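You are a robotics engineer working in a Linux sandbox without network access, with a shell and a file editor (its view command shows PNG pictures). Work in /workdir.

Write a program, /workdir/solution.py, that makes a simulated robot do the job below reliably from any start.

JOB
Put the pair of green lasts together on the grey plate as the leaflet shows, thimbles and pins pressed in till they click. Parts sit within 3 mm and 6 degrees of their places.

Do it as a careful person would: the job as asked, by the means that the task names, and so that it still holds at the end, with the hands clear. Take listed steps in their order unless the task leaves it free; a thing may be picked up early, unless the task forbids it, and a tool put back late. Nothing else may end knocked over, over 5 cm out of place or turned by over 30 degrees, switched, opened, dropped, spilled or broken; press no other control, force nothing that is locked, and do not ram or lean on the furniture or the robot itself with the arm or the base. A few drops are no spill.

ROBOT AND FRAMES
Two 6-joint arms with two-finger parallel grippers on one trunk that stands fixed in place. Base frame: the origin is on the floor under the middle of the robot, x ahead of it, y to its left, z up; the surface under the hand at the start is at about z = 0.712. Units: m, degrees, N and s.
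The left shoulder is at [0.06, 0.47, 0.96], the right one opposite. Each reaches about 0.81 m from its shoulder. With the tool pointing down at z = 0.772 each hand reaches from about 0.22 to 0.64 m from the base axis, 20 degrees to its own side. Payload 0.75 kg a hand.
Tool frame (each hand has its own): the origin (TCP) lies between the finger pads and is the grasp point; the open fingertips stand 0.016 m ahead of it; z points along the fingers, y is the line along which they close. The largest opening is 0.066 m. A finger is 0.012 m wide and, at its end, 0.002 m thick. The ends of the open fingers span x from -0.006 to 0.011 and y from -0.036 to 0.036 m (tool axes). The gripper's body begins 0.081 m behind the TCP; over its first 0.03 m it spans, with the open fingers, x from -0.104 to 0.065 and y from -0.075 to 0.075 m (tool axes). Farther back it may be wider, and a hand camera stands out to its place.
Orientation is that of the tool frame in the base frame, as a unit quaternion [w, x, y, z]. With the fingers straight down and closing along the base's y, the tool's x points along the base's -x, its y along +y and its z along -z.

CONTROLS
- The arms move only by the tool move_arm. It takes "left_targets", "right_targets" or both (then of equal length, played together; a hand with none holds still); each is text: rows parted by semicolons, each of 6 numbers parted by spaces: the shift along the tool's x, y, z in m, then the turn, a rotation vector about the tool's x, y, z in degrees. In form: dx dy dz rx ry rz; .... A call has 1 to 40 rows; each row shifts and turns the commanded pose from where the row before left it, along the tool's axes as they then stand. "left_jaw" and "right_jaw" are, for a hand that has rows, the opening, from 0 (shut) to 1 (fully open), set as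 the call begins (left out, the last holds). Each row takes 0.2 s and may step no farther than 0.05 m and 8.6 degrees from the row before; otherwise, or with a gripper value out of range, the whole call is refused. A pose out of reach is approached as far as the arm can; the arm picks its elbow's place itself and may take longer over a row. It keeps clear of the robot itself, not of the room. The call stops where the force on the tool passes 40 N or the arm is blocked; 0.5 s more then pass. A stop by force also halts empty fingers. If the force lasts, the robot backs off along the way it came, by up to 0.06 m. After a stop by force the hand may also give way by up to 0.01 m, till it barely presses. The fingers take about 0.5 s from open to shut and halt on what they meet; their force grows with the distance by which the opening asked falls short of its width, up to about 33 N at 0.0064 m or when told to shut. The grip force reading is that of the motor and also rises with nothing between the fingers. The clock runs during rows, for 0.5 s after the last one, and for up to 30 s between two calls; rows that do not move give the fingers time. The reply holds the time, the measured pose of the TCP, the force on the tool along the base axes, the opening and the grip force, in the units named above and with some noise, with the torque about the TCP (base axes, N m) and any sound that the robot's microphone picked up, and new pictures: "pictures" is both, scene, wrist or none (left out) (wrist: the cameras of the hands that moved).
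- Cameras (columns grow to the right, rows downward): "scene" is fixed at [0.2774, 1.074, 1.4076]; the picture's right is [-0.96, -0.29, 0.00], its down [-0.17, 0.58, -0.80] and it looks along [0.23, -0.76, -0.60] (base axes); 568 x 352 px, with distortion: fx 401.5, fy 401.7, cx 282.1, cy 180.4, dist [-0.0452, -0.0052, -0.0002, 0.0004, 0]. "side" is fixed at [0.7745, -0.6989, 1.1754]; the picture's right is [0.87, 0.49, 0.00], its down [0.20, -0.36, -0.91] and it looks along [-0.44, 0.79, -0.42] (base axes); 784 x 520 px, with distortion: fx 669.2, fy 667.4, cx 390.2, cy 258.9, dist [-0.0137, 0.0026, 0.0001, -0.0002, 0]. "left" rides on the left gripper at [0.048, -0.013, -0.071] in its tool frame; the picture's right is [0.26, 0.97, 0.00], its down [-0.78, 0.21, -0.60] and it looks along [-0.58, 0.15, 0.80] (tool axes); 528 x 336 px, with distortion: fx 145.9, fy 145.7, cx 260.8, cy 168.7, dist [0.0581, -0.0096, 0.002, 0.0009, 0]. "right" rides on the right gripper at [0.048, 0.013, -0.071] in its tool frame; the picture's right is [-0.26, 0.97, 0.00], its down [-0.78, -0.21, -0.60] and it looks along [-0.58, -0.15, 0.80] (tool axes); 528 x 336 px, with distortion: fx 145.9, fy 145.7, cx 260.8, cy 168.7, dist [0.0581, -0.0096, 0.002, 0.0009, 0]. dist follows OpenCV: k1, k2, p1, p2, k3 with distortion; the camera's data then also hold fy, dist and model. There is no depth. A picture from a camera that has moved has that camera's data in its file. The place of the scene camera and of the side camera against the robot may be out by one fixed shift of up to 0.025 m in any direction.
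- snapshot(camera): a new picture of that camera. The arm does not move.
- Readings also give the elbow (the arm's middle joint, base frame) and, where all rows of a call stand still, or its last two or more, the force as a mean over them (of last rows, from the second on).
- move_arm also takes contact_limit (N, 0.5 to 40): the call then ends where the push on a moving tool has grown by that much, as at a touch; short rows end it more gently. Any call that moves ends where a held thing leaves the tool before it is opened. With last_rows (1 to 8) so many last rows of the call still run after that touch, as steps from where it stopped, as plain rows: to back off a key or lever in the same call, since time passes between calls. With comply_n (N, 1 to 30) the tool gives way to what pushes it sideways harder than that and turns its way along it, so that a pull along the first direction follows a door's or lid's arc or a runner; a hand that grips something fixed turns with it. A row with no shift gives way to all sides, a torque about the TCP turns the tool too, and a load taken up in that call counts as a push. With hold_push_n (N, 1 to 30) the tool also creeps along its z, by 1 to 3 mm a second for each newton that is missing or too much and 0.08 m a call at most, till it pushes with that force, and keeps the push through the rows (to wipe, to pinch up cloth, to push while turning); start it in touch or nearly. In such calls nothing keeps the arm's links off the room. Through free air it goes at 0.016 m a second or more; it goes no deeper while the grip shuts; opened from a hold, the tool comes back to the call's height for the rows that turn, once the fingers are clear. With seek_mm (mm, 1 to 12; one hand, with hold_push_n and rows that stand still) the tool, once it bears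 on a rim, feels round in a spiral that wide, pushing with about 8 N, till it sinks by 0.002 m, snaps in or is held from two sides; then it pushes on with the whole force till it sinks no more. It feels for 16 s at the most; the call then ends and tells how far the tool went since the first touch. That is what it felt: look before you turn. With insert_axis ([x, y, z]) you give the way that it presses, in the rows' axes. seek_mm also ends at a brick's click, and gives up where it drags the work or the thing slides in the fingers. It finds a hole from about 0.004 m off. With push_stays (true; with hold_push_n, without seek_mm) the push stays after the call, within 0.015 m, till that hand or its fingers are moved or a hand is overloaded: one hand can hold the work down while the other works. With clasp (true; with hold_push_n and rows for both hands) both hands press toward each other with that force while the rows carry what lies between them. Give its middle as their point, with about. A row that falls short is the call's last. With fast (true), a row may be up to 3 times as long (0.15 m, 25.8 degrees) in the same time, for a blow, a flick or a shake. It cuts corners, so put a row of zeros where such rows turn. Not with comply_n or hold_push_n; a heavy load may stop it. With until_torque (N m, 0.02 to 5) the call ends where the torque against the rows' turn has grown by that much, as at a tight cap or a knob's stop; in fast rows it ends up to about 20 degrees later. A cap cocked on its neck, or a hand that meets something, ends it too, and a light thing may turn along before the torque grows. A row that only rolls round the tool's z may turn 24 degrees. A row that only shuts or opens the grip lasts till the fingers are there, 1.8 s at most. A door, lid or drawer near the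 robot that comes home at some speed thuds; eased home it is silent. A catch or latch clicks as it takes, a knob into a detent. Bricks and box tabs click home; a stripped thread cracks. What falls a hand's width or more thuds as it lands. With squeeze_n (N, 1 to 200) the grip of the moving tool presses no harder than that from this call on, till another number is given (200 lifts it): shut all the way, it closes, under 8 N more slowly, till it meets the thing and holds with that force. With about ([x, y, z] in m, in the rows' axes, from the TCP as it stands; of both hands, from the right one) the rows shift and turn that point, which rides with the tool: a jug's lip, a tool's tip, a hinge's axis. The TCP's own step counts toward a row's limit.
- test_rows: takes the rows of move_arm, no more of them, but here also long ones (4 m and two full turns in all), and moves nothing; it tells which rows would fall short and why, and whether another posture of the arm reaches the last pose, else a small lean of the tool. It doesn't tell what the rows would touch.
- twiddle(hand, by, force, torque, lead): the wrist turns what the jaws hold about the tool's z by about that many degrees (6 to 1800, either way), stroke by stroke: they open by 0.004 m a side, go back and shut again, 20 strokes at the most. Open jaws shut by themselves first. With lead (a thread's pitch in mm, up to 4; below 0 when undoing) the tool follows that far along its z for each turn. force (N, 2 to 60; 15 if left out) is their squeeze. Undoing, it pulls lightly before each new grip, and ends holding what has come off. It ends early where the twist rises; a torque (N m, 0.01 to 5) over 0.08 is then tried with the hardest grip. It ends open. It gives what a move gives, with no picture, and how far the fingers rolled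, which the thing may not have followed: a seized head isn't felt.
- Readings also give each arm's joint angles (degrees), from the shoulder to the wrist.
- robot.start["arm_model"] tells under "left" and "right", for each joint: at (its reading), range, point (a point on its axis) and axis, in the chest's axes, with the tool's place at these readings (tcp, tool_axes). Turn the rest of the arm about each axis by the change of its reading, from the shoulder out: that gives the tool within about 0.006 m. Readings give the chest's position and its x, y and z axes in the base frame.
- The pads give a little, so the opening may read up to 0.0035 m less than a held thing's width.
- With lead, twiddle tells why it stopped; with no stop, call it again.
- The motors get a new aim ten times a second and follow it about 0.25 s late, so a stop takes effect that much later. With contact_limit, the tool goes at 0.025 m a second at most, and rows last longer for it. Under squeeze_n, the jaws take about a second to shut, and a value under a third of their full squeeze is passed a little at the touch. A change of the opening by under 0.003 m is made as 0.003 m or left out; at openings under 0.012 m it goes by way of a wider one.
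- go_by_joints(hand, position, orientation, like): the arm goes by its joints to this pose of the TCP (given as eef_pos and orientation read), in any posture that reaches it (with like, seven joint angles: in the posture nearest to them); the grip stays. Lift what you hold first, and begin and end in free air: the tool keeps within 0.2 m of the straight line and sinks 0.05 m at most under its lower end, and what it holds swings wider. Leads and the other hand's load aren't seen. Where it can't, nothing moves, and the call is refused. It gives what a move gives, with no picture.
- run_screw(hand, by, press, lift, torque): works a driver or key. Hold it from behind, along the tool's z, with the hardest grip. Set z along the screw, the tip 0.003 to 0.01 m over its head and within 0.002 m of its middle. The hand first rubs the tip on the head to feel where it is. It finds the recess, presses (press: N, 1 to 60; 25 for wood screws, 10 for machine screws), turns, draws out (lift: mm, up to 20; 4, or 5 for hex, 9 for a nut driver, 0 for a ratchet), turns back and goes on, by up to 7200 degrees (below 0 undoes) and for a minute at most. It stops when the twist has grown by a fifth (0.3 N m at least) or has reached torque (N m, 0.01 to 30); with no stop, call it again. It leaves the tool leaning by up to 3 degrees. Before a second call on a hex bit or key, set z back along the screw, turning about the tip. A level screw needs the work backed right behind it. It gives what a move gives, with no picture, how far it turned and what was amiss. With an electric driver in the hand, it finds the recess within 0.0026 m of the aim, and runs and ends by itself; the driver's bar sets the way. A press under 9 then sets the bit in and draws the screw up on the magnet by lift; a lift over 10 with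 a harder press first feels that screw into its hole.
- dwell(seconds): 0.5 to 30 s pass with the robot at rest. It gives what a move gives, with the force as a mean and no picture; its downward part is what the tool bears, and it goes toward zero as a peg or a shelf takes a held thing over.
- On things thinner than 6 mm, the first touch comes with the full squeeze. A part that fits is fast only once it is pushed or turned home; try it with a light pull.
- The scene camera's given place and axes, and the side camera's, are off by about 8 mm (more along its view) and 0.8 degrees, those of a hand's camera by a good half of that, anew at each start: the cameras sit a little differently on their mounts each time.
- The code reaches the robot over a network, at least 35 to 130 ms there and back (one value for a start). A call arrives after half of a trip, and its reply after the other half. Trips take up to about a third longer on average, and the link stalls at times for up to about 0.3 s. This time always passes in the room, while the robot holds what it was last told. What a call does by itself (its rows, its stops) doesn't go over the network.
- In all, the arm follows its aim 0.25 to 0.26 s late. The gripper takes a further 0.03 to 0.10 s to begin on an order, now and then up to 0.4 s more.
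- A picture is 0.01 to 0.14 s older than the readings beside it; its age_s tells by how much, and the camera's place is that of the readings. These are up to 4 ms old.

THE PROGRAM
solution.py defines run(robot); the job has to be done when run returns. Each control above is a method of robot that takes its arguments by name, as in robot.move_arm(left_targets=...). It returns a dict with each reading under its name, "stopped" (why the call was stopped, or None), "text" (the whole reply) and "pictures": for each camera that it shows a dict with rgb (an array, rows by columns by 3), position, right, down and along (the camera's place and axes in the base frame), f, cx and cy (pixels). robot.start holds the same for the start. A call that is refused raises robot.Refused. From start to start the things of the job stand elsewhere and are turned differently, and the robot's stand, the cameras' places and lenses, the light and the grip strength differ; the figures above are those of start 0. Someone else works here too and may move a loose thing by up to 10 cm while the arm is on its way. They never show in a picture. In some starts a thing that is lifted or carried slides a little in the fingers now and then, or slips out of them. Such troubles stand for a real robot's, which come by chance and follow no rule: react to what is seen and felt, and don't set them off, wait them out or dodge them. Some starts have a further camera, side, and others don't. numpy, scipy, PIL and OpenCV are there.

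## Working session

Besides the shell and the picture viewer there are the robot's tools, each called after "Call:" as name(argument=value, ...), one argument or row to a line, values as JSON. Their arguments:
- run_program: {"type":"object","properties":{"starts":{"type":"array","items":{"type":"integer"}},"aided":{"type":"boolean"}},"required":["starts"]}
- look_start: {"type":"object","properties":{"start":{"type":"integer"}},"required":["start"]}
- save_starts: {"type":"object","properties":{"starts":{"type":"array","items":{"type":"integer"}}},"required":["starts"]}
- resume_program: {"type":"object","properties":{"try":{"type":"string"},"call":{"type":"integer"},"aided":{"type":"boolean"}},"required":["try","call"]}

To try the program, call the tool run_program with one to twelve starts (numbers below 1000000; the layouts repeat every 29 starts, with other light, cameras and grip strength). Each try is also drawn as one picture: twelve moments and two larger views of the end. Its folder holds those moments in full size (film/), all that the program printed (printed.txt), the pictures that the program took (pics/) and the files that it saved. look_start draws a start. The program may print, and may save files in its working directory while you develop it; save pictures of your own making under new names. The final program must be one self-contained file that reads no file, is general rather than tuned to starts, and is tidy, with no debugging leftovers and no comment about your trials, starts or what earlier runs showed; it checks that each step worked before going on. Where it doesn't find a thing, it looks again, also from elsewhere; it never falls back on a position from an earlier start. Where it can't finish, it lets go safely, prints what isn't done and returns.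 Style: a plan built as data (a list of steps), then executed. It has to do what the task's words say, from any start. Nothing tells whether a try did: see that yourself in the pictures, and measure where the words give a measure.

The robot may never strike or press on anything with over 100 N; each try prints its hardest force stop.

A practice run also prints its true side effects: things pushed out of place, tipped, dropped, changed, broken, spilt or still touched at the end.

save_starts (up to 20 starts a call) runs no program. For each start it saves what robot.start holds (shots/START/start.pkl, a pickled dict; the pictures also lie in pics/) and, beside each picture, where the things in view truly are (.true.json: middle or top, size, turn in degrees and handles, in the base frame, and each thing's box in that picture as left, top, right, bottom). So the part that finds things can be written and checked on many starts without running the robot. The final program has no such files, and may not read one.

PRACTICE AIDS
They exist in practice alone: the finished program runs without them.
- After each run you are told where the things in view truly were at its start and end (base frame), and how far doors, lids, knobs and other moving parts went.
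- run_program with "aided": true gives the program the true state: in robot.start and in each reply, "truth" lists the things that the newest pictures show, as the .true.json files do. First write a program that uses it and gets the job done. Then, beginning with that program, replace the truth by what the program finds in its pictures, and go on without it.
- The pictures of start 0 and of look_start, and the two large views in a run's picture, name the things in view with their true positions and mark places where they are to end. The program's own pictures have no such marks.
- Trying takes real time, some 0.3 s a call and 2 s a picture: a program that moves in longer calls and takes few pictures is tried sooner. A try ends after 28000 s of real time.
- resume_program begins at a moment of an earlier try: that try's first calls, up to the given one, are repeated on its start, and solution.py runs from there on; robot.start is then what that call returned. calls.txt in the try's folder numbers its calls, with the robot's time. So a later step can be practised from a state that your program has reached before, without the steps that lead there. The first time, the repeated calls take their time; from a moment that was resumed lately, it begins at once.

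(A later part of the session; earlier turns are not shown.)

```bash
cd /workdir; cat src/65_survey.py; cat src/90_run.py; cat dev/m1.py dev/note.py dev/build.py
```

```text
# ---------------------------------------------------------------- surveying the bench

OVERVIEWS = [(0.40, 0.02), (0.33, 0.05), (0.48, 0.05), (0.40, 0.2), (0.36, -0.12)]
# Views of the plate for calibration: distance, turn of the tool, lean, and the lean's direction.
CALIBRATION_VIEWS = [(0.24, 70, 15, 0), (0.2, 0, 32, 50), (0.2, -80, 32, -50), (0.18, -150, 15, 0), (0.17, 150, 35, 0)]
CLOSE_VIEWS, FURTHER_VIEWS = [(50, 25, 50), (-20, 5, 0)], [(-70, 35, -60), (140, 20, 0)]
# Marks for how well a thing fits the pictures.
SURE, LIKELY, DOUBTFUL, UNLIKELY = 0.66, 0.61, 0.55, 0.48
SWEEPS = {"left": (0.04, 0.115, 0.19, 0.265, 0.33), "right": (0.04, 0.115, 0.19, 0.265, 0.34, 0.41, 0.47)}


def find_plate(bench, arm):
    """Looks for the plate from high up, from one place after another."""
    plate, bordered = bench.plate, plate_mesh(border=True)
    for x, y in [plate.frame[:2, 3]] * plate.known + [(x, y * SIGN[arm.side]) for x, y in OVERVIEWS]:
        tool = bench.viewpoint(arm, np.array([x, y, TABLE]), 0.33, yaw=0)
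        if tool is None:
            continue
        bench.travel(arm, tool, WIDEST)
        view = bench.photograph(arm)
        guesses = Chart([view], (0.2, -0.35), (0.7, 0.35), 4 * MM).candidates(bordered, PLATE.lies, 3)
        fit = max((best_fit(view, bordered, guess @ at(yaw=yaw), spread([5, 5, 10], 3))
                   for _, guess in guesses for yaw in (0, 90, 180, 270)), key=lambda fit: fit.worth)
        if fit.weakest > 0.5 and fit.worth > 0.6:
            if not plate.known:
                plate.put(flat(*fit.frame[:2, 3], heading(fit.frame[:, 0])), loose_doubt(30, 8))
            fit = bench.sight(view, arm, plate, [fit.frame])
            if fit and fit.sound:
                plate.checked = True
                return
    raise Setback("the plate is not in sight")


def views_of(bench, arm, target, ways):
    """Pictures of a point, each taken at a distance, a turn of the tool, a lean, and a direction of that lean."""
    return [bench.look(arm)[0] for way in ways if bench.aim_at(arm, target, *way)]


def sweep(bench, arm):
    """Overlapping pictures of the bench, from the plate outward on the arm's own side."""
    views, sign = [], SIGN[arm.side]
    for offset in SWEEPS[arm.side]:
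        tool = bench.viewpoint(arm, bench.plate.frame[:3, 3] + [0, sign * offset, 0], 0.22, -90 * sign)
        if tool is not None:
            bench.travel(arm, tool, WIDEST)
            views.append(bench.look(arm)[0])
    return views


def colourfulness(view, kind, frame):
    """How far from grey the picture is where a thing would be."""
    points = carry(frame, kind.middle + 0.6 * (kind.mesh.points - kind.middle))
    colours = view.sample(view.rgb, view.pixels(points)[None])[0]
    return np.median(np.ptp(colours, axis=1) / (colours.max(1) + 25))


def appraise(views, kind, guess, doubt=loose_doubt(3, 10)):
    """How well a thing at about a guessed pose fits the nearest views, and its better pose."""
    middle, marks, jitter, later = carry(guess, kind.middle), [], spread(0.8, 0.3), doubt / 5
    views = [view for view in views if view.shows(carry(guess, kind.mesh.points)).mean() > 0.7]
    for view in sorted(views, key=lambda view: np.linalg.norm(view.camera[:3, 3] - middle))[:5 if kind.grey else 3]:
        fit = best_fit(view, kind.mesh, guess, doubt + jitter)
        if fit.count:
            tinge = kind.grey * max(colourfulness(view, kind, fit.frame) - 0.13, 0)
            marks.append(fit.quality - 0.003 * fit.surprise - tinge)
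        if fit.sound:
            guess = nudged(guess, doubt @ np.linalg.solve(doubt + jitter, step_to(guess, fit.frame)))
            doubt = later
    return (sum(marks) + 0.12) / (len(marks) + 0.3), guess


def likeliest(views, kind, guesses, doubt=loose_doubt(3, 10)):
    """The best mark and pose of a thing near any of some scored guesses, whichever way round."""
    found = [(mark + 0.7 * score, frame) for score, guess in guesses
             for mark, frame in (appraise(views, kind, lookalike, doubt) for lookalike in kind.lookalikes(guess))]
    return max(found + [(0, None)], key=lambda pair: pair[0])


def scan(bench, views, thing, rest, low, high, apart=22 * MM):
    """Scored guesses at where a thing rests within a stretch of the bench, and the views without its neighbours."""
    kind, small = thing.kind, thing.kind.radius < 0.035
    foot, terrain = TABLE + carry(rest, kind.mesh.points)[:, 2].min(), bench.terrain(without=thing)
    neighbours = [other.points for other in bench.standing() if other is not thing and other.points[:, 2].min() > foot - 8 * MM]
    views = [view.without(neighbours) for view in views]
    guesses = Chart(views, low, high, 1.5 * MM if small else 3 * MM).candidates(kind.mesh, rest, 100, apart)
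    guesses = [(score, guess) for score, guess in guesses if abs(terrain.height(carry(guess, kind.middle)) - foot) < 5 * MM]
    return views, guesses[:4 if kind in GREEN else 30 + 4 * len(bench.duds)]


def identify(bench, views, thing, rests, low, high):
    """Puts a thing where it most likely rests within a stretch of the bench, or leaves it unknown."""
    thing.known, thing.checked, found = False, False, []
    for rest in rests:
        masked, guesses = scan(bench, views, thing, rest, low, high)
        fresh = [pair for pair in guesses if all(np.linalg.norm(pair[1][:3, 3] - dud) > 0.015 for dud in bench.duds)]
        found.append(likeliest(masked, thing.kind, fresh, thing.leeway))
    mark, frame = max(found, key=lambda pair: pair[0])
    if mark > DOUBTFUL:
        thing.put(frame, loose_doubt(2, 4))


def find_pin(bench, views, pin):
    """Puts a pin in whichever hole of the rack shows one that is not spoken for."""
    rack, pin.known = bench.things["rack"], False
    holes = [rack.frame @ at(x) @ PIN.stands for x in RACK_HOLES] * rack.known
    others = [thing.frame[:3, 3] for thing in bench.standing() if thing.kind is PIN]
    found = [appraise(views, PIN, hole) for hole in holes if all(np.linalg.norm(hole[:3, 3] - o) > 0.015 for o in others)]
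    mark, frame = max(found + [(0.5, None)], key=lambda pair: pair[0])
    if frame is not None:
        pin.put(frame, spread([1.5, 1.5, 0.3], 1.5))


def seek(bench, views, thing, low, high):
    """Searches a stretch of the bench for a thing, and for what it stands on. What has fallen may lie on the plate."""
    if thing.kind is PIN:
        find_pin(bench, views, thing)
        if thing.known or not thing.fallen:
            return
    if thing.kind is TIE:
        bench.things["rest"].known = False
        identify(bench, views, thing, [TIE.stands], low, high)
        if thing.known:
            bench.things["rest"].put(thing.frame @ inverse(TIE.stands), loose_doubt(1, 1))
    elif thing.fallen:
        rests = [at(z=height) @ rest for height in (0, PLATE_TOP) for rest in (thing.kind.lies, *thing.kind.topples)]
        identify(bench, views, thing, rests, low, high)
    else:
        identify(bench, views, thing, [thing.kind.lies], low, high)


def stretch(bench, side=None):
    """The corners of the part of the bench where the parts lie, or of one side of it."""
    x, y = bench.plate.frame[:2, 3]
    return (x - 0.17, y - 0.53 * (side != "left")), (x + 0.17, y + 0.36 * (side != "right"))


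def survey(bench, plate, attempt):
    """Calibrates both arms on the plate and finds the parts; the tall ones must be known before any is moved."""
    views = []
    for arm in bench.arms.values():
        arm.go_home()
    for arm in bench.arms.values():
        find_plate(bench, arm)
        views_of(bench, arm, plate.middle, CALIBRATION_VIEWS)
        views += sweep(bench, arm)
    plate.pose.observe(plate.frame, spread(0.02, 0.01))
    bench.clear(plate)
    for thing in sorted(bench.things.values(), key=lambda thing: (thing.kind.grey, -thing.kind.radius)):
        if thing.kind not in (PLATE, REST):
            seek(bench, views, thing, *stretch(bench, thing.name.split()[0] if thing.kind in GREEN else None))
            if thing.known and not thing.kind.grey:
                bench.clear(thing)
    for kind in (HEEL, THIMBLE, PIN):
        left, right = (thing for thing in bench.things.values() if thing.kind is kind)
        if left.known and right.known and left.middle[1] < right.middle[1]:
            left.pose, right.pose = right.pose, left.pose
            left.checked, right.checked = right.checked, left.checked
    for thing in bench.things.values():
        if not thing.known and thing.kind in (TIE, PIN, *GREEN) and attempt < 2:
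            locate(bench, thing)
    return True


def inspect(bench, thing):
    """Looks at a resting thing closely from two sides, or four if in doubt. Returns its mark and its pose."""
    thing.pose.value = thing.kind.levelled(thing.frame)
    kind, middle, doubt, thing.checked, views = thing.kind, thing.middle, thing.leeway, False, []
    for ways in (CLOSE_VIEWS, FURTHER_VIEWS):
        views += views_of(bench, bench.nearest(middle), middle, [(0.11 + kind.radius, *way) for way in ways])
        screened, guesses = [bench.around(view, thing) for view in views], [thing.frame]
        mark, frame = likeliest(screened, kind, [(0, thing.frame)], doubt)
        if mark < SURE:
            rest, reach = centred(thing.frame), 0.03 + kind.radius
            guesses += [guess for _, guess in scan(bench, views, thing, rest, middle[:2] - reach, middle[:2] + reach, 7 * MM)[1][:6]]
            mark, frame = likeliest(screened, kind, [(0, guess) for guess in guesses], doubt)
        say(f"     inspect {thing.name} mark {mark:.2f} at {np.round(frame[:3, 3] / MM) if mark else ''}")
        if not UNLIKELY < mark < SURE:
            break
    return mark - 0.04 * thing.fallen, frame


def inspections(bench, thing):
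    """Inspects the places where a thing may be: where it was, around there, and then all over the bench."""
    was, bench.duds = thing.middle if thing.known else None, []
    if thing.known:
        yield inspect(bench, thing)
    for nearby in (True, False)[was is None:]:
        corners = stretch(bench)
        if nearby:
            arm, spot = bench.nearest(was), np.r_[was[:2], TABLE]
            views = sum((views_of(bench, arm, spot + [0, dy, 0], [(0.2, 90 * np.sign(dy))]) for dy in (-0.07, 0, 0.07)), [])
            corners = np.clip(np.clip(was[:2], *corners) + [[-0.14], [0.14]], *corners)
        else:
            views = sum((sweep(bench, arm) for arm in bench.arms.values()), [])
        if thing.kind is PIN:
            seek(bench, views, bench.things["rack"], *corners)
        for _ in range(2 if nearby else 5):
            seek(bench, views, thing, *corners)
            if not thing.known:
                break
            bench.duds.append(thing.frame[:3, 3])
            yield inspect(bench, thing)


def locate(bench, thing):
    """Makes sure where a loose thing is. A doubtful sighting counts only if there is no better one anywhere."""
    best = (DOUBTFUL, None)
    for sighting in inspections(bench, thing):
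        best = max(best, sighting, key=lambda pair: pair[0])
        if best[0] > LIKELY:
            break
    mark, frame = best
    thing.known = thing.checked = frame is not None
    require(thing.known, f"the {thing.name} is not in sight")
    thing.put(frame, loose_doubt(2, 3) + spread([0, 0, 1], [2, 2, 0]) * thing.fallen)
    if mark > LIKELY:
        bench.clear(thing)


# ---------------------------------------------------------------- the job

PLAN = [
    (survey, "plate"),
    (fit, "left heel plate"), (tuck, "left heel plate"), (fit, "right heel plate"), (tuck, "right heel plate"),
    (fit, "left body"), (fit, "right body"),
    (fit, "left thimble"), (press, "left thimble"), (fit, "right thimble"), (press, "right thimble"),
    (fit, "left block"), (fit, "right block"),
    (fit, "left pin"), (press, "left pin"), (fit, "right pin"), (press, "right pin"),
    (fit, "tie")]
ATTEMPTS = 12


def carry_out(bench, action, name):
    """Repeats a step till it is done, recovering from setbacks; tells whether it was."""
    for attempt in range(ATTEMPTS):
        try:
            if action(bench, bench.things[name], attempt):
                return True
        except Setback as setback:
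            print(f"To {action.__name__} the {name}: {setback}")
            say(f"!!!! {setback}")
            recover(bench)
    return False


def work(bench, steps):
    while steps and carry_out(bench, *steps[0]):
        save(bench, str(PLAN.index(steps[0]) + 1))
        steps.pop(0)
    recover(bench)
    for action, name in steps:
        print(f"Not done: {action.__name__} the {name}")
def run(robot):
    robot = Recorder(robot)
    try:
        if 'STATES' in globals():
            state = STATES[min(STATES, key=lambda t: abs(t - robot.start['time']))]
            b = restore(robot, state); steps = PLAN[state['step']:][:state['limit']]
        else: b = Bench(robot); steps = PLAN[:]
        work(b, steps)
    except Exception:
        say(traceback.format_exc(), True)
TRUE = {'heel plate': 'heel plate', 'body': 'last body', 'thimble': 'steel thimble', 'block': 'instep block', 'pin': 'brass pin', 'tie': 'pair tie', 'plate': 'pairing plate', 'rack': 'pin rack', 'rest': 'tie rest'}
def truth_of(robot, thing):
    key = next(v for k, v in TRUE.items() if thing.name.endswith(k))
    T = [t for t in (robot.truth or []) if t['name'].endswith(key) and 'centre' in t]
    return min(T, key=lambda t: np.linalg.norm(t['centre'] - thing.middle)) if T else None
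NOTES = open('notes.txt', 'w')
def say(s, loud=False):
    NOTES.write(s + '\n'); NOTES.flush()
    if loud: print(s, flush=True)
def note(what, arm, thing, step=None):
    r = arm.reply; s = f"{arm.robot.n:4d} {what:14s} {arm.side[0]} op {arm.opening/MM:.1f} F {np.round(r[arm.side+'_ft_force']).astype(int)}"
    if step is not None: s += ' d ' + ' '.join(f'{v:.1f}' for v in step[:3]/MM) + ' | ' + ' '.join(f'{v:.1f}' for v in step[3:]/DEG)
    t = truth_of(arm.robot, thing)
    if t: s += f"  T {np.round(np.array(t['centre'])/MM).astype(int)} y{t['yaw']:.0f} t{t['tilt']} est {np.round(thing.middle/MM,1)} y{heading(thing.frame[:,0]):.0f} t{angle(thing.frame[:3,2],UP):.0f}"
    if r.get('heard'): s += ' ' + str(r['heard']).upper()
    say(s)
def save(bench, name):
    arms = bench.arms.values(); robot = next(iter(arms)).robot
    state = dict(n=robot.n, doubt=bench.belief.doubt, values=[e.value for e in bench.belief.estimates], cleared=bench.cleared, worker=bench.worker.side,
                 arms={a.side: dict(joints=a.joints, aim=a.aim, push=a.push, extra_lag=a.extra_lag, tints=a.tints, opening=a.opening, parked=a.parked, reply={k: v for k, v in a.reply.items() if k != 'pictures'}) for a in arms},
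                 things={n: dict(slot=t.pose.slot.start // 6, known=t.known, checked=t.checked, seated=t.seated, fallen=t.fallen) for n, t in bench.things.items()},
                 start={k: v for k, v in robot.start.items()})
    pickle.dump(state, open(f'state_{name}.pkl', 'wb'))
    say(f'saved {name} {robot.n}')
def restore(robot, state):
    robot.start = state['start']; bench = Bench(robot); bench.belief.doubt = state['doubt'].copy(); bench.cleared = state['cleared']
    for e, v in zip(bench.belief.estimates, state['values']): e.value = v
    bench.worker = bench.arms[state.get('worker') or state.get('active') or 'left']
    for a in bench.arms.values(): a.parked = a is not bench.worker
    for side, d in state['arms'].items(): bench.arms[side].__dict__.update(d)
    for n, d in state['things'].items():
        t = bench.things[n]; t.pose = bench.belief.estimates[d['slot']]; t.known, t.checked, t.seated = d['known'], d['checked'], d['seated']; t.fallen = d.get('fallen', False)
    robot.n = state['n']
    return bench
FITS = open('fits.pkl', 'wb'); _best_fit, _sight, NOW = best_fit, Bench.sight, []
def best_fit(view, mesh, guess, doubt, hints=()):
    fit = _best_fit(view, mesh, guess, doubt, hints)
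    if NOW:
        b, arm, thing = NOW[-1]; tint = np.mean(arm.tints or [np.ones(3)], 0)
        pickle.dump(dict(n=arm.robot.n, side=arm.side, name=thing.name, held=bool(thing.holder), guess=guess, doubt=doubt, camera=view.camera, tool=arm.tool, opening=arm.opening, balance=tint.mean() / tint,
                         other=None if b.other(arm).parked else (b.other(arm).tool, b.other(arm).opening), frames={k: t.frame for k, t in b.things.items() if t.known}, frame=fit.frame, after=fit.doubt, worth=fit.worth, surprise=fit.surprise, count=fit.count, sound=fit.sound), FITS); FITS.flush()
    return fit
def sight(self, view, arm, thing, *a, **k):
    NOW.append((self, arm, thing))
    try: return _sight(self, view, arm, thing, *a, **k)
    finally: NOW.pop()
Bench.sight = sight
import sys,glob
src=''.join(open(f).read() for f in sorted(glob.glob('/workdir/src/[0-9]*.py')))
for f in sys.argv[1:]: src+='\n\n'+open(f).read()
open('/workdir/solution.py','w').write(src)
compile(src,'solution.py','exec'); print(len(src.splitlines()),'lines')
```

```bash
cd /workdir; wc runs/036_start135/notes.txt runs/036_start137/notes.txt; grep -n -i "heel" runs/036_start135/notes.txt | cut -c1-200 | head -70
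```

```text
  119  1623  8314 runs/036_start135/notes.txt
  101  1021  5791 runs/036_start137/notes.txt
  220  2644 14105 total
2:     inspect left heel plate mark 0.69 at [374. 279. 712.]
3:  64 == left heel plate cost 0.6 seat l op 66.0 F [ 1 -1  3]  T [372 283 718] y-16 t0 est [373.4 278.8 718.5] y-17 t0
16: 139 == left heel plate cost 0.5 seat l op 66.0 F [ 1 -1  3]  T [253 112 729] y0 t4 est [253.3 109.4 728.7] y-0 t4
26:     inspect right heel plate mark 0.60 at [ 208. -299.  712.]
27:     inspect right heel plate mark 0.50 at [ 208. -298.  712.]
28:     inspect right heel plate mark 0.62 at [ 209. -298.  712.]
29:     inspect right heel plate mark 0.51 at [ 210. -298.  712.]
30:     inspect right heel plate mark 0.45 at [ 189. -210.  712.]
31:     inspect right heel plate mark 0.38 at [340. 218. 712.]
32:     inspect right heel plate mark 0.46 at [244. 256. 712.]
33:     inspect right heel plate mark 0.40 at [323. 415. 712.]
34:     inspect right heel plate mark 0.48 at [239. 176. 712.]
35:     inspect right heel plate mark 0.53 at [243. 177. 712.]
36:     inspect right heel plate mark 0.57 at [239. 161. 712.]
37:     inspect right heel plate mark 0.50 at [239. 178. 712.]
38:!!!! the right heel plate is not in sight
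39:     inspect right heel plate mark 0.62 at [ 208. -299.  712.]
40:     inspect right heel plate mark 0.51 at [ 209. -299.  712.]
41:     inspect right heel plate mark 0.45 at [342. 208. 712.]
42:     inspect right heel plate mark 0.47 at [ 240. -210.  712.]
43:     inspect right heel plate mark 0.36 at [323. 415. 712.]
44:     inspect right heel plate mark 0.48 at [244. 256. 712.]
45:!!!! the right heel plate is not in sight
46:     inspect right heel plate mark 0.62 at [ 210. -299.  712.]
47:     inspect right heel plate mark 0.50 at [ 210. -299.  712.]
48:     inspect right heel plate mark 0.41 at [342. 203. 712.]
49:     inspect right heel plate mark 0.46 at [244. 255. 712.]
50:     inspect right heel plate mark 0.43 at [ 193. -215.  712.]
51:     inspect right heel plate mark 0.46 at [ 240. -208.  712.]
52:!!!! the right heel plate is not in sight
53:     inspect right heel plate mark 0.64 at [ 209. -299.  712.]
54:     inspect right heel plate mark 0.53 at [ 209. -299.  712.]
55:     inspect right heel plate mark 0.44 at [340. 209. 712.]
56:     inspect right heel plate mark 0.47 at [244. 255. 712.]
57:     inspect right heel plate mark 0.41 at [323. 415. 712.]
58:     inspect right heel plate mark 0.45 at [ 193. -214.  712.]
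59:!!!! the right heel plate is not in sight
60:     inspect right heel plate mark 0.64 at [ 210. -299.  712.]
61:     inspect right heel plate mark 0.54 at [ 210. -299.  712.]
62:     inspect right heel plate mark 0.43 at [340. 209. 712.]
63:     inspect right heel plate mark 0.46 at [244. 256. 712.]
64:     inspect right heel plate mark 0.47 at [ 192. -211.  712.]
65:     inspect right heel plate mark 0.41 at [324. 415. 712.]
66:!!!! the right heel plate is not in sight
67:     inspect right heel plate mark 0.58 at [ 208. -299.  712.]
68:     inspect right heel plate mark 0.49 at [ 209. -299.  712.]
69:     inspect right heel plate mark 0.43 at [340. 218. 712.]
70:     inspect right heel plate mark 0.47 at [244. 256. 712.]
71:     inspect right heel plate mark 0.39 at [197.  82. 712.]
72:     inspect right heel plate mark 0.45 at [ 194. -215.  712.]
73:!!!! the right heel plate is not in sight
74:     inspect right heel plate mark 0.62 at [ 209. -299.  712.]
75:     inspect right heel plate mark 0.53 at [ 209. -299.  712.]
76:     inspect right heel plate mark 0.44 at [342. 208. 712.]
77:     inspect right heel plate mark 0.48 at [244. 255. 712.]
78:     inspect right heel plate mark 0.46 at [ 240. -210.  712.]
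79:     inspect right heel plate mark 0.47 at [ 193. -211.  712.]
80:!!!! the right heel plate is not in sight
81:     inspect right heel plate mark 0.62 at [ 210. -299.  712.]
82:     inspect right heel plate mark 0.52 at [ 210. -299.  712.]
83:     inspect right heel plate mark 0.42 at [340. 206. 712.]
84:     inspect right heel plate mark 0.46 at [ 193. -211.  712.]
85:     inspect right heel plate mark 0.39 at [199. 171. 712.]
86:     inspect right heel plate mark 0.48 at [244. 256. 712.]
87:     inspect right heel plate mark 0.49 at [244. 256. 712.]
88:!!!! the right heel plate is not in sight
89:     inspect right heel plate mark 0.62 at [ 209. -299.  712.]
90:     inspect right heel plate mark 0.52 at [ 210. -299.  712.]
91:     inspect right heel plate mark 0.38 at [323. 415. 712.]
92:     inspect right heel plate mark 0.46 at [341. 209. 712.]
```

```bash
cd /workdir; head -45 runs/036_start137/notes.txt | cut -c1-200; cat src/30_vision.py
```

```text
saved 1 53
     inspect left heel plate mark 0.55 at [490. 247. 712.]
     inspect left heel plate mark 0.59 at [488. 248. 712.]
     inspect left heel plate mark 0.40 at [431. 238. 712.]
     inspect left heel plate mark 0.50 at [423. 236. 712.]
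     inspect left heel plate mark 0.53 at [422. 236. 712.]
     inspect left heel plate mark 0.47 at [520.  66. 712.]
     inspect left heel plate mark 0.40 at [ 521. -270.  712.]
     inspect left heel plate mark 0.44 at [520.  30. 712.]
     inspect left heel plate mark 0.48 at [311.  60. 712.]
     inspect left heel plate mark 0.38 at [296.  69. 712.]
 150 == left heel plate cost 0.4 seat l op 65.9 F [ 1 -2  3]  T [420 240 718] y-92 t0 est [488.3 248.  718.5] y-92 t0
!!!! the left heel plate is not where it was
     inspect left heel plate mark 0.40 at [432. 237. 712.]
     inspect left heel plate mark 0.52 at [423. 236. 712.]
     inspect left heel plate mark 0.54 at [422. 236. 712.]
     inspect left heel plate mark 0.52 at [213.  28. 712.]
     inspect left heel plate mark 0.45 at [236.  27. 712.]
     inspect left heel plate mark 0.43 at [ 519. -267.  712.]
     inspect left heel plate mark 0.48 at [519.  65. 712.]
     inspect left heel plate mark 0.45 at [519.  65. 712.]
     inspect left heel plate mark 0.45 at [302.  64. 712.]
     inspect left heel plate mark 0.44 at [522.  29. 712.]
!!!! the left heel plate is not in sight
     inspect left heel plate mark 0.51 at [422. 235. 712.]
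     inspect left heel plate mark 0.54 at [423. 236. 712.]
     inspect left heel plate mark 0.44 at [ 517. -268.  712.]
     inspect left heel plate mark 0.46 at [519.  65. 712.]
     inspect left heel plate mark 0.53 at [216.  28. 712.]
     inspect left heel plate mark 0.45 at [236.  28. 712.]
     inspect left heel plate mark 0.43 at [521.  29. 712.]
!!!! the left heel plate is not in sight
     inspect left heel plate mark 0.50 at [422. 235. 712.]
     inspect left heel plate mark 0.54 at [422. 235. 712.]
     inspect left heel plate mark 0.44 at [ 517. -272.  712.]
     inspect left heel plate mark 0.46 at [519.  62. 712.]
     inspect left heel plate mark 0.41 at [297.  68. 712.]
     inspect left heel plate mark 0.44 at [518.  34. 712.]
!!!! the left heel plate is not in sight
     inspect left heel plate mark 0.50 at [422. 235. 712.]
     inspect left heel plate mark 0.52 at [423. 236. 712.]
     inspect left heel plate mark 0.42 at [523.  30. 712.]
     inspect left heel plate mark 0.53 at [211.  34. 712.]
     inspect left heel plate mark 0.46 at [236.  29. 712.]
     inspect left heel plate mark 0.47 at [519.  65. 712.]


# ---------------------------------------------------------------- fitting meshes to pictures

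class View:
    """A picture with the pose of its camera and a mask of the pixels that show the scene.

    Its `screens` are triangles that may hide what is looked for. Its `greenery` are those of green things,
    against which other green things have no outline.
    """

    def __init__(self, picture, camera, balance=1.0):
        self.rgb = (picture["rgb"] * balance).astype(np.float32)
        self.camera = camera
        self.focus = np.array([picture["f"], picture.get("fy", picture["f"])])
        self.centre = np.array([picture["cx"], picture["cy"]])
        self.bend = picture.get("dist", [0] * 5)[:4]
        self.free = np.zeros(self.rgb.shape[:2], np.uint8)
        self.free[3:-3, 3:-3] = 1
        self.slopes, self.screens, self.greenery = {}, [], []

    def pixels(self, points):
        local = (points - self.camera[:3, 3]) @ self.camera[:3, :3]
        xy = np.clip(local[..., :2] / np.maximum(local[..., 2:], 1e-3), -3, 3)
        x, y = xy[..., 0], xy[..., 1]
        r = np.minimum(x * x + y * y, 5)
        k1, k2, p1, p2 = self.bend
        k = 1 + r * (k1 + k2 * r)
        bent = np.stack([x * k + 2 * p1 * x * y + p2 * (r + 2 * x * x), y * k + 2 * p2 * x * y + p1 * (r + 2 * y * y)], -1)
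        return bent * self.focus + self.centre

    def sample(self, image, pixels, how=cv2.INTER_LINEAR):
        """Values of an image of this view's size at a two-dimensional array of pixels."""
        return cv2.remap(image, pixels.astype(np.float32), None, how)

    def shows(self, points):
        return self.sample(self.free, self.pixels(points)[None], cv2.INTER_NEAREST)[0] > 0

    def without(self, shapes):
        """A copy in which the given sets of points are masked out."""
        view = copy.copy(self)
        view.free, view.slopes = self.free.copy(), {}
        for points in shapes:
            if carry(inverse(self.camera), points)[:, 2].min() > 0.01:
                cv2.fillConvexPoly(view.free, cv2.convexHull(self.pixels(points).round().astype(np.int32)), 0)
        return view

    def slope(self, cue, blur):
        if (cue, blur) not in self.slopes:
            self.slopes[cue, blur] = squashed_slope(self.rgb, cue, blur, 0.12) * self.free[..., None]
        return self.slopes[cue, blur]


def squashed_slope(rgb, cue, blur, faint):
    """Gradient of a cue, squashed so that all edges beyond a faint one count much alike."""
    smooth = cv2.GaussianBlur(rgb, (0, 0), blur)
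    light = smooth.mean(2) + 25
    value = smooth @ CUE_COLOURS[cue] / light if cue > 1 else -np.log(light)
    slope = np.dstack([cv2.Sobel(value, -1, 1, 0), cv2.Sobel(value, -1, 0, 1)]) * (blur * 0.3)
    return slope / np.sqrt((slope ** 2).sum(2, keepdims=True) + faint ** 2)


def hidden(view, points, triangles):
    """Which points lie behind one of the triangles."""
    points, triangles = carry(inverse(view.camera), points), carry(inverse(view.camera), triangles)
    triangles = triangles[(triangles[..., 2] > 0.004).all(1)]
    p, t = points[:, :2] / points[:, 2:], triangles[..., :2] / triangles[..., 2:]
    low, high = t.min(1), t.max(1)
    i, j = np.nonzero((p[:, :1] >= low[:, 0]) & (p[:, :1] <= high[:, 0]) & (p[:, 1:] >= low[:, 1]) & (p[:, 1:] <= high[:, 1]))
    d = t[j] - p[i, None]
    share = d[:, [1, 2, 0], 0] * d[:, [2, 0, 1], 1] - d[:, [1, 2, 0], 1] * d[:, [2, 0, 1], 0]
    share /= share.sum(1, keepdims=True) + 1e-18
    nearness = (share / triangles[j, :, 2]).sum(1)
    out = np.zeros(len(points), bool)
    out[i[(share >= 0).all(1) & (nearness * (points[i, 2] - 1.2 * MM) > 1)]] = True
    return out


class Outline:
    """Points along the visible edges of a mesh, with their outward directions in the picture."""

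    def __init__(self, view, mesh, frame):
        eye = view.camera[:3, 3]
        facing = (mesh.normals * unit(carry(inverse(frame), eye) - mesh.middles)).sum(1) > np.where(mesh.solid, 0, 0.2)
        edges = mesh.edges[facing[mesh.edges[:, 2]] != facing[mesh.edges[:, 3]]]
        corners = carry(frame, mesh.points)
        ends = view.pixels(corners[edges[:, :2]])
        run = np.r_[0, np.cumsum(np.minimum(np.linalg.norm(ends[:, 1] - ends[:, 0], axis=1), 500) / 2.2)]
        at = np.arange(0.5, max(run[-1], 0.6))
        edge = np.clip(np.searchsorted(run, at) - 1, 0, len(edges) - 1)
        share, edges = ((at - run[edge]) / (np.diff(run)[edge] + 1e-9))[:, None], edges[edge]
        a, b = corners[edges[:, 0]], corners[edges[:, 1]]
        points = a + (b - a) * share
        inward = carry(frame, mesh.middles[np.where(facing[edges[:, 2]], edges[:, 2], edges[:, 3])]) - points
        out = unit(np.cross(points - eye, b - a))
        out *= -np.sign((out * inward).sum(1, keepdims=True))
        seen = view.shows(points) & ((points - eye) @ view.camera[:3, 2] > 0.015)
        screens = np.concatenate([corners[mesh.triangles], *view.screens])
        seen[seen] = ~hidden(view, (points + out * 0.4 * MM)[seen], screens)
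        green = seen & (edges[:, 4] == list(CUES).index("green"))
        if view.greenery and green.any():
            seen[green] = ~hidden(view, eye + 10 * (points + out * MM - eye)[green], np.concatenate(view.greenery))
        self.edges, self.share, self.points, self.cues = edges[seen], share[seen], points[seen], edges[seen, 4]
        self.pixels = view.pixels(self.points)
        self.flow = (view.pixels(self.points[:, None] + 1e-5 * np.eye(3)) - self.pixels[:, None]) / 1e-5
        along = np.einsum("nij,ni->nj", self.flow, (b - a)[seen])
        across = unit(along[:, ::-1] * [1, -1])
        self.across = across * np.sign(np.einsum("nij,ni,nj->n", self.flow, out[seen], across))[:, None]
        arms = self.points - frame[:3, 3]
        self.flow = np.concatenate([self.flow, np.cross(arms[..., None], self.flow, axis=1)], 1)
        self.rates = np.einsum("nij,nj->ni", self.flow, self.across)

    def peaks(self, view, reach):
        """Offsets and strengths of the colour steps within `reach` pixels across each point."""
        offsets = np.arange(-reach - 1.5, reach + 1.51, 0.5)
        lines = self.pixels[:, None] + offsets[:, None] * self.across[:, None]
        along = (self.across[:, ::-1] * [1, -1])[:, None]
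        s = sum(view.sample(view.rgb, lines + k * along, cv2.INTER_CUBIC) for k in (-0.9, 0, 0.9)) / 3
        step = (s[:, :-6] + 2 * s[:, 1:-5] + s[:, 2:-4] - s[:, 4:-2] - 2 * s[:, 5:-1] - s[:, 6:]) / 4
        e = np.where(self.cues[:, None] == 0, np.sqrt((step ** 2).mean(2)), (step * CUE_COLOURS[self.cues][:, None]).sum(2))
        before, here, after = e[:, :-2], e[:, 1:-1], e[:, 2:]
        contrast = here / (s[:, 4:-4].mean(2) + 25) * view.sample(view.free, lines[:, 4:-4], cv2.INTER_NEAREST)
        peak = (here >= before) & (here > after) & (contrast > 0.02)
        place = offsets[4:-4] + 0.25 * (before - after) / np.where(peak, before - 2 * here + after, -1) * peak
        contrast = contrast * peak
        return place, contrast ** 2 / (contrast ** 2 + 0.07 ** 2) * np.sqrt(contrast / (contrast.max(1, keepdims=True) + 1e-9))


def match(place, strength, expected, blur):
    """For each outline point the offset of its likely edge, and the trust in it."""
    weight = strength * np.exp(-0.5 * ((place - expected[:, None]) / blur) ** 2)
    total = weight.sum(1)
    return (weight * place).sum(1) / (total + 1e-9), total / (total + 0.15)


NORMAL_DRAWS = np.random.default_rng(0).standard_normal((1500, 6))


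def rough_steps(view, line, doubt, count):
    """The few distinct steps within `doubt` that lay an outline best on the picture's edges."""
    pick = np.unique(np.linspace(0, len(line.cues) - 1, 160).astype(int))
    flow, cues = line.flow[pick], line.cues[pick]
    draws = NORMAL_DRAWS @ np.linalg.cholesky(doubt + 1e-14 * np.eye(6)).T
    moves = np.tensordot(draws, flow, (1, 1))
    blur = float(np.clip(np.round(moves.std(0).mean() / 3), 1, 3))
    score = -0.004 * (NORMAL_DRAWS ** 2).sum(1)
    for cue in np.unique(cues):
        k = cues == cue
        agree = -(view.sample(view.slope(cue, blur), line.pixels[pick][k] + moves[:, k]) * line.across[pick][k]).sum(2)
        score += (agree if cue else np.abs(agree)).mean(1) * np.sqrt(k.mean())
    steps = []
    for _ in range(count):
        best = score.argmax()
        steps.append(draws[best])
        score[np.linalg.norm(moves - moves[best], axis=2).mean(1) < 1.5 * blur + 1] = -9
    return steps


class Fit:
    """A mesh laid on a picture: its pose, the doubt left in it, and the share of its edges that were found."""

    def __init__(self, view, mesh, guess, doubt, step=np.zeros(6), blurs=(2.5, 1.7, 1.2, 0.9, 0.7)):
        prior = np.linalg.inv(doubt)
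        self.frame, self.doubt, self.count = guess, doubt, 0
        self.quality = self.weakest = self.worth = self.surprise = 0.0
        for blur in blurs:
            self.line = line = Outline(view, mesh, nudged(guess, step))
            if len(line.cues) < 12:
                return
            place, strength = line.peaks(view, np.ceil(2.5 * blur + 1))
            change = np.zeros(6)
            for _ in range(4):
                offset, trust = match(place, strength, line.rates @ change, blur)
                weighted = line.rates.T * trust * 0.4 / blur ** 2
                self.knowledge = weighted @ line.rates
                change = np.linalg.solve(self.knowledge + prior, weighted @ offset - prior @ step)
            step = step + change
        self.trust = trust
        self.frame, self.doubt = nudged(guess, step), np.linalg.inv(self.knowledge + prior)
        self.quality, self.count, self.surprise = trust.mean(), len(trust), step @ prior @ step
        counts = np.bincount(line.cues)
        shares = np.bincount(line.cues, trust) / np.maximum(counts, 1)
        self.weakest = shares[counts >= min(12, counts.max())].min()
        self.worth = np.average(shares, weights=np.sqrt(counts)) * self.count / (self.count + 10) - 0.003 * self.surprise

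    @property
    def sound(self):
        return self.worth > 0.42 and self.surprise < 30


def best_fit(view, mesh, guess, doubt, hints=()):
    """The best of the fits from a guess, from hints and from the rough matches around the guess."""
    fits = [Fit(view, mesh, guess, doubt, step_to(guess, start)) for start in (guess, *hints)]
    line = Outline(view, mesh, guess)
    if len(line.cues) >= 12:
        wobble = np.sqrt(((line.rates @ doubt) * line.rates).sum(1).mean())
        steps = rough_steps(view, line, doubt, int(np.clip(wobble, 1, 7))) if wobble > 1.2 else []
        fits += [Fit(view, mesh, guess, doubt, step) for step in steps]
    return max(fits, key=lambda fit: fit.worth)


# ---------------------------------------------------------------- finding things anywhere on the bench

def plan_view(mesh, rest):
    """Points, outward directions and cues of a mesh's outline as seen from straight above."""
    blank = {"rgb": np.zeros((420, 420, 3)), "f": 1500, "cx": 210, "cy": 210}
    line = Outline(View(blank, pose(UP, about("x", 180))), mesh, rest)
    pick = np.unique(np.linspace(0, len(line.cues) - 1, 110).astype(int))
    return line.points[pick], (line.across[pick] * [1, -1]) @ [1, 1j], line.cues[pick]


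class Chart:
    """The edges of several pictures, laid out on level planes over a stretch of the bench."""

    def __init__(self, views, low, high, cell):
        self.views, self.low, self.cell, self.layers = views, np.array(low), cell, {}
        self.grid = np.stack(np.meshgrid(*[np.arange(a, b, cell) for a, b in zip(low, high)], indexing="ij"), -1)

    def layer(self, cue, level):
        """Edge directions as complex numbers; their angles are doubled where the cue has no sense."""
        if (cue, level) not in self.layers:
            points = np.dstack([self.grid, np.full(self.grid.shape[:2], TABLE + level)]).astype(np.float32)
            total, weights = 0, 0
            for view in self.views:
                pixels, ray = view.pixels(points), points - view.camera[:3, 3]
                weight = cv2.erode(view.sample(view.free, pixels, cv2.INTER_NEAREST), np.ones((5, 5))) * -unit(ray)[..., 2] ** 3
                slope = squashed_slope(view.sample(view.rgb, pixels), cue, 1.0, 0.04).view(np.complex64)[..., 0]
                slope = 1j * slope.conj()
                total, weights = total + weight * (slope if cue else slope ** 2), weights + weight
            self.layers[cue, level] = (total / np.maximum(weights, 0.15)).astype(np.complex64)
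        return self.layers[cue, level]

    def candidates(self, mesh, rest, count, apart=22 * MM):
        """The poses at which the outline of a resting mesh best agrees with the edges, with few edges around it."""
        points, outward, cues = plan_view(mesh, rest)
        spots = points[:, :2] @ [1, 1j] / self.cell
        border = int(np.abs(spots).max()) + 2
        keys = [(cue, round(z / (3 * self.cell)) * 3 * self.cell) for cue, z in zip(cues, points[:, 2])]
        layers = {key: np.pad(self.layer(*key), border) for key in set(keys)}
        weights = np.bincount(cues)[cues] ** -0.5
        yaws = np.linspace(0, 360, int(2.5 * border), endpoint=False)
        rows, columns = self.grid.shape[:2]
        best, best_yaw = np.full((rows, columns), -9.0), np.zeros((rows, columns))
        for yaw in yaws:
            spin, score = np.exp(1j * yaw * DEG), np.zeros((rows, columns), np.complex64)
            for spot, out, key, weight in zip(spots * spin, outward * spin, keys, weights / weights.sum()):
                i, j = border + round(spot.real), border + round(spot.imag)
                score += layers[key][i:i + rows, j:j + columns] * np.complex64(weight * (-out if key[0] else out ** 2).conjugate())
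            best_yaw[score.real > best] = yaw
            best = np.maximum(best, score.real)
        ring = np.abs(np.hypot(*np.mgrid[-border - 10:border + 11, -border - 10:border + 11]) - border - 5) < 4
        best -= 0.5 * cv2.filter2D(np.abs(self.layer(0, 0.0)), -1, ring / ring.sum())
        found = []
        for _ in range(count):
            i, j = np.unravel_index(best.argmax(), best.shape)
            found.append((float(best[i, j]), flat(*self.grid[i, j], best_yaw[i, j]) @ rest))
            best[np.linalg.norm(self.grid - self.grid[i, j], axis=2) < apart] = -9
        return found
```

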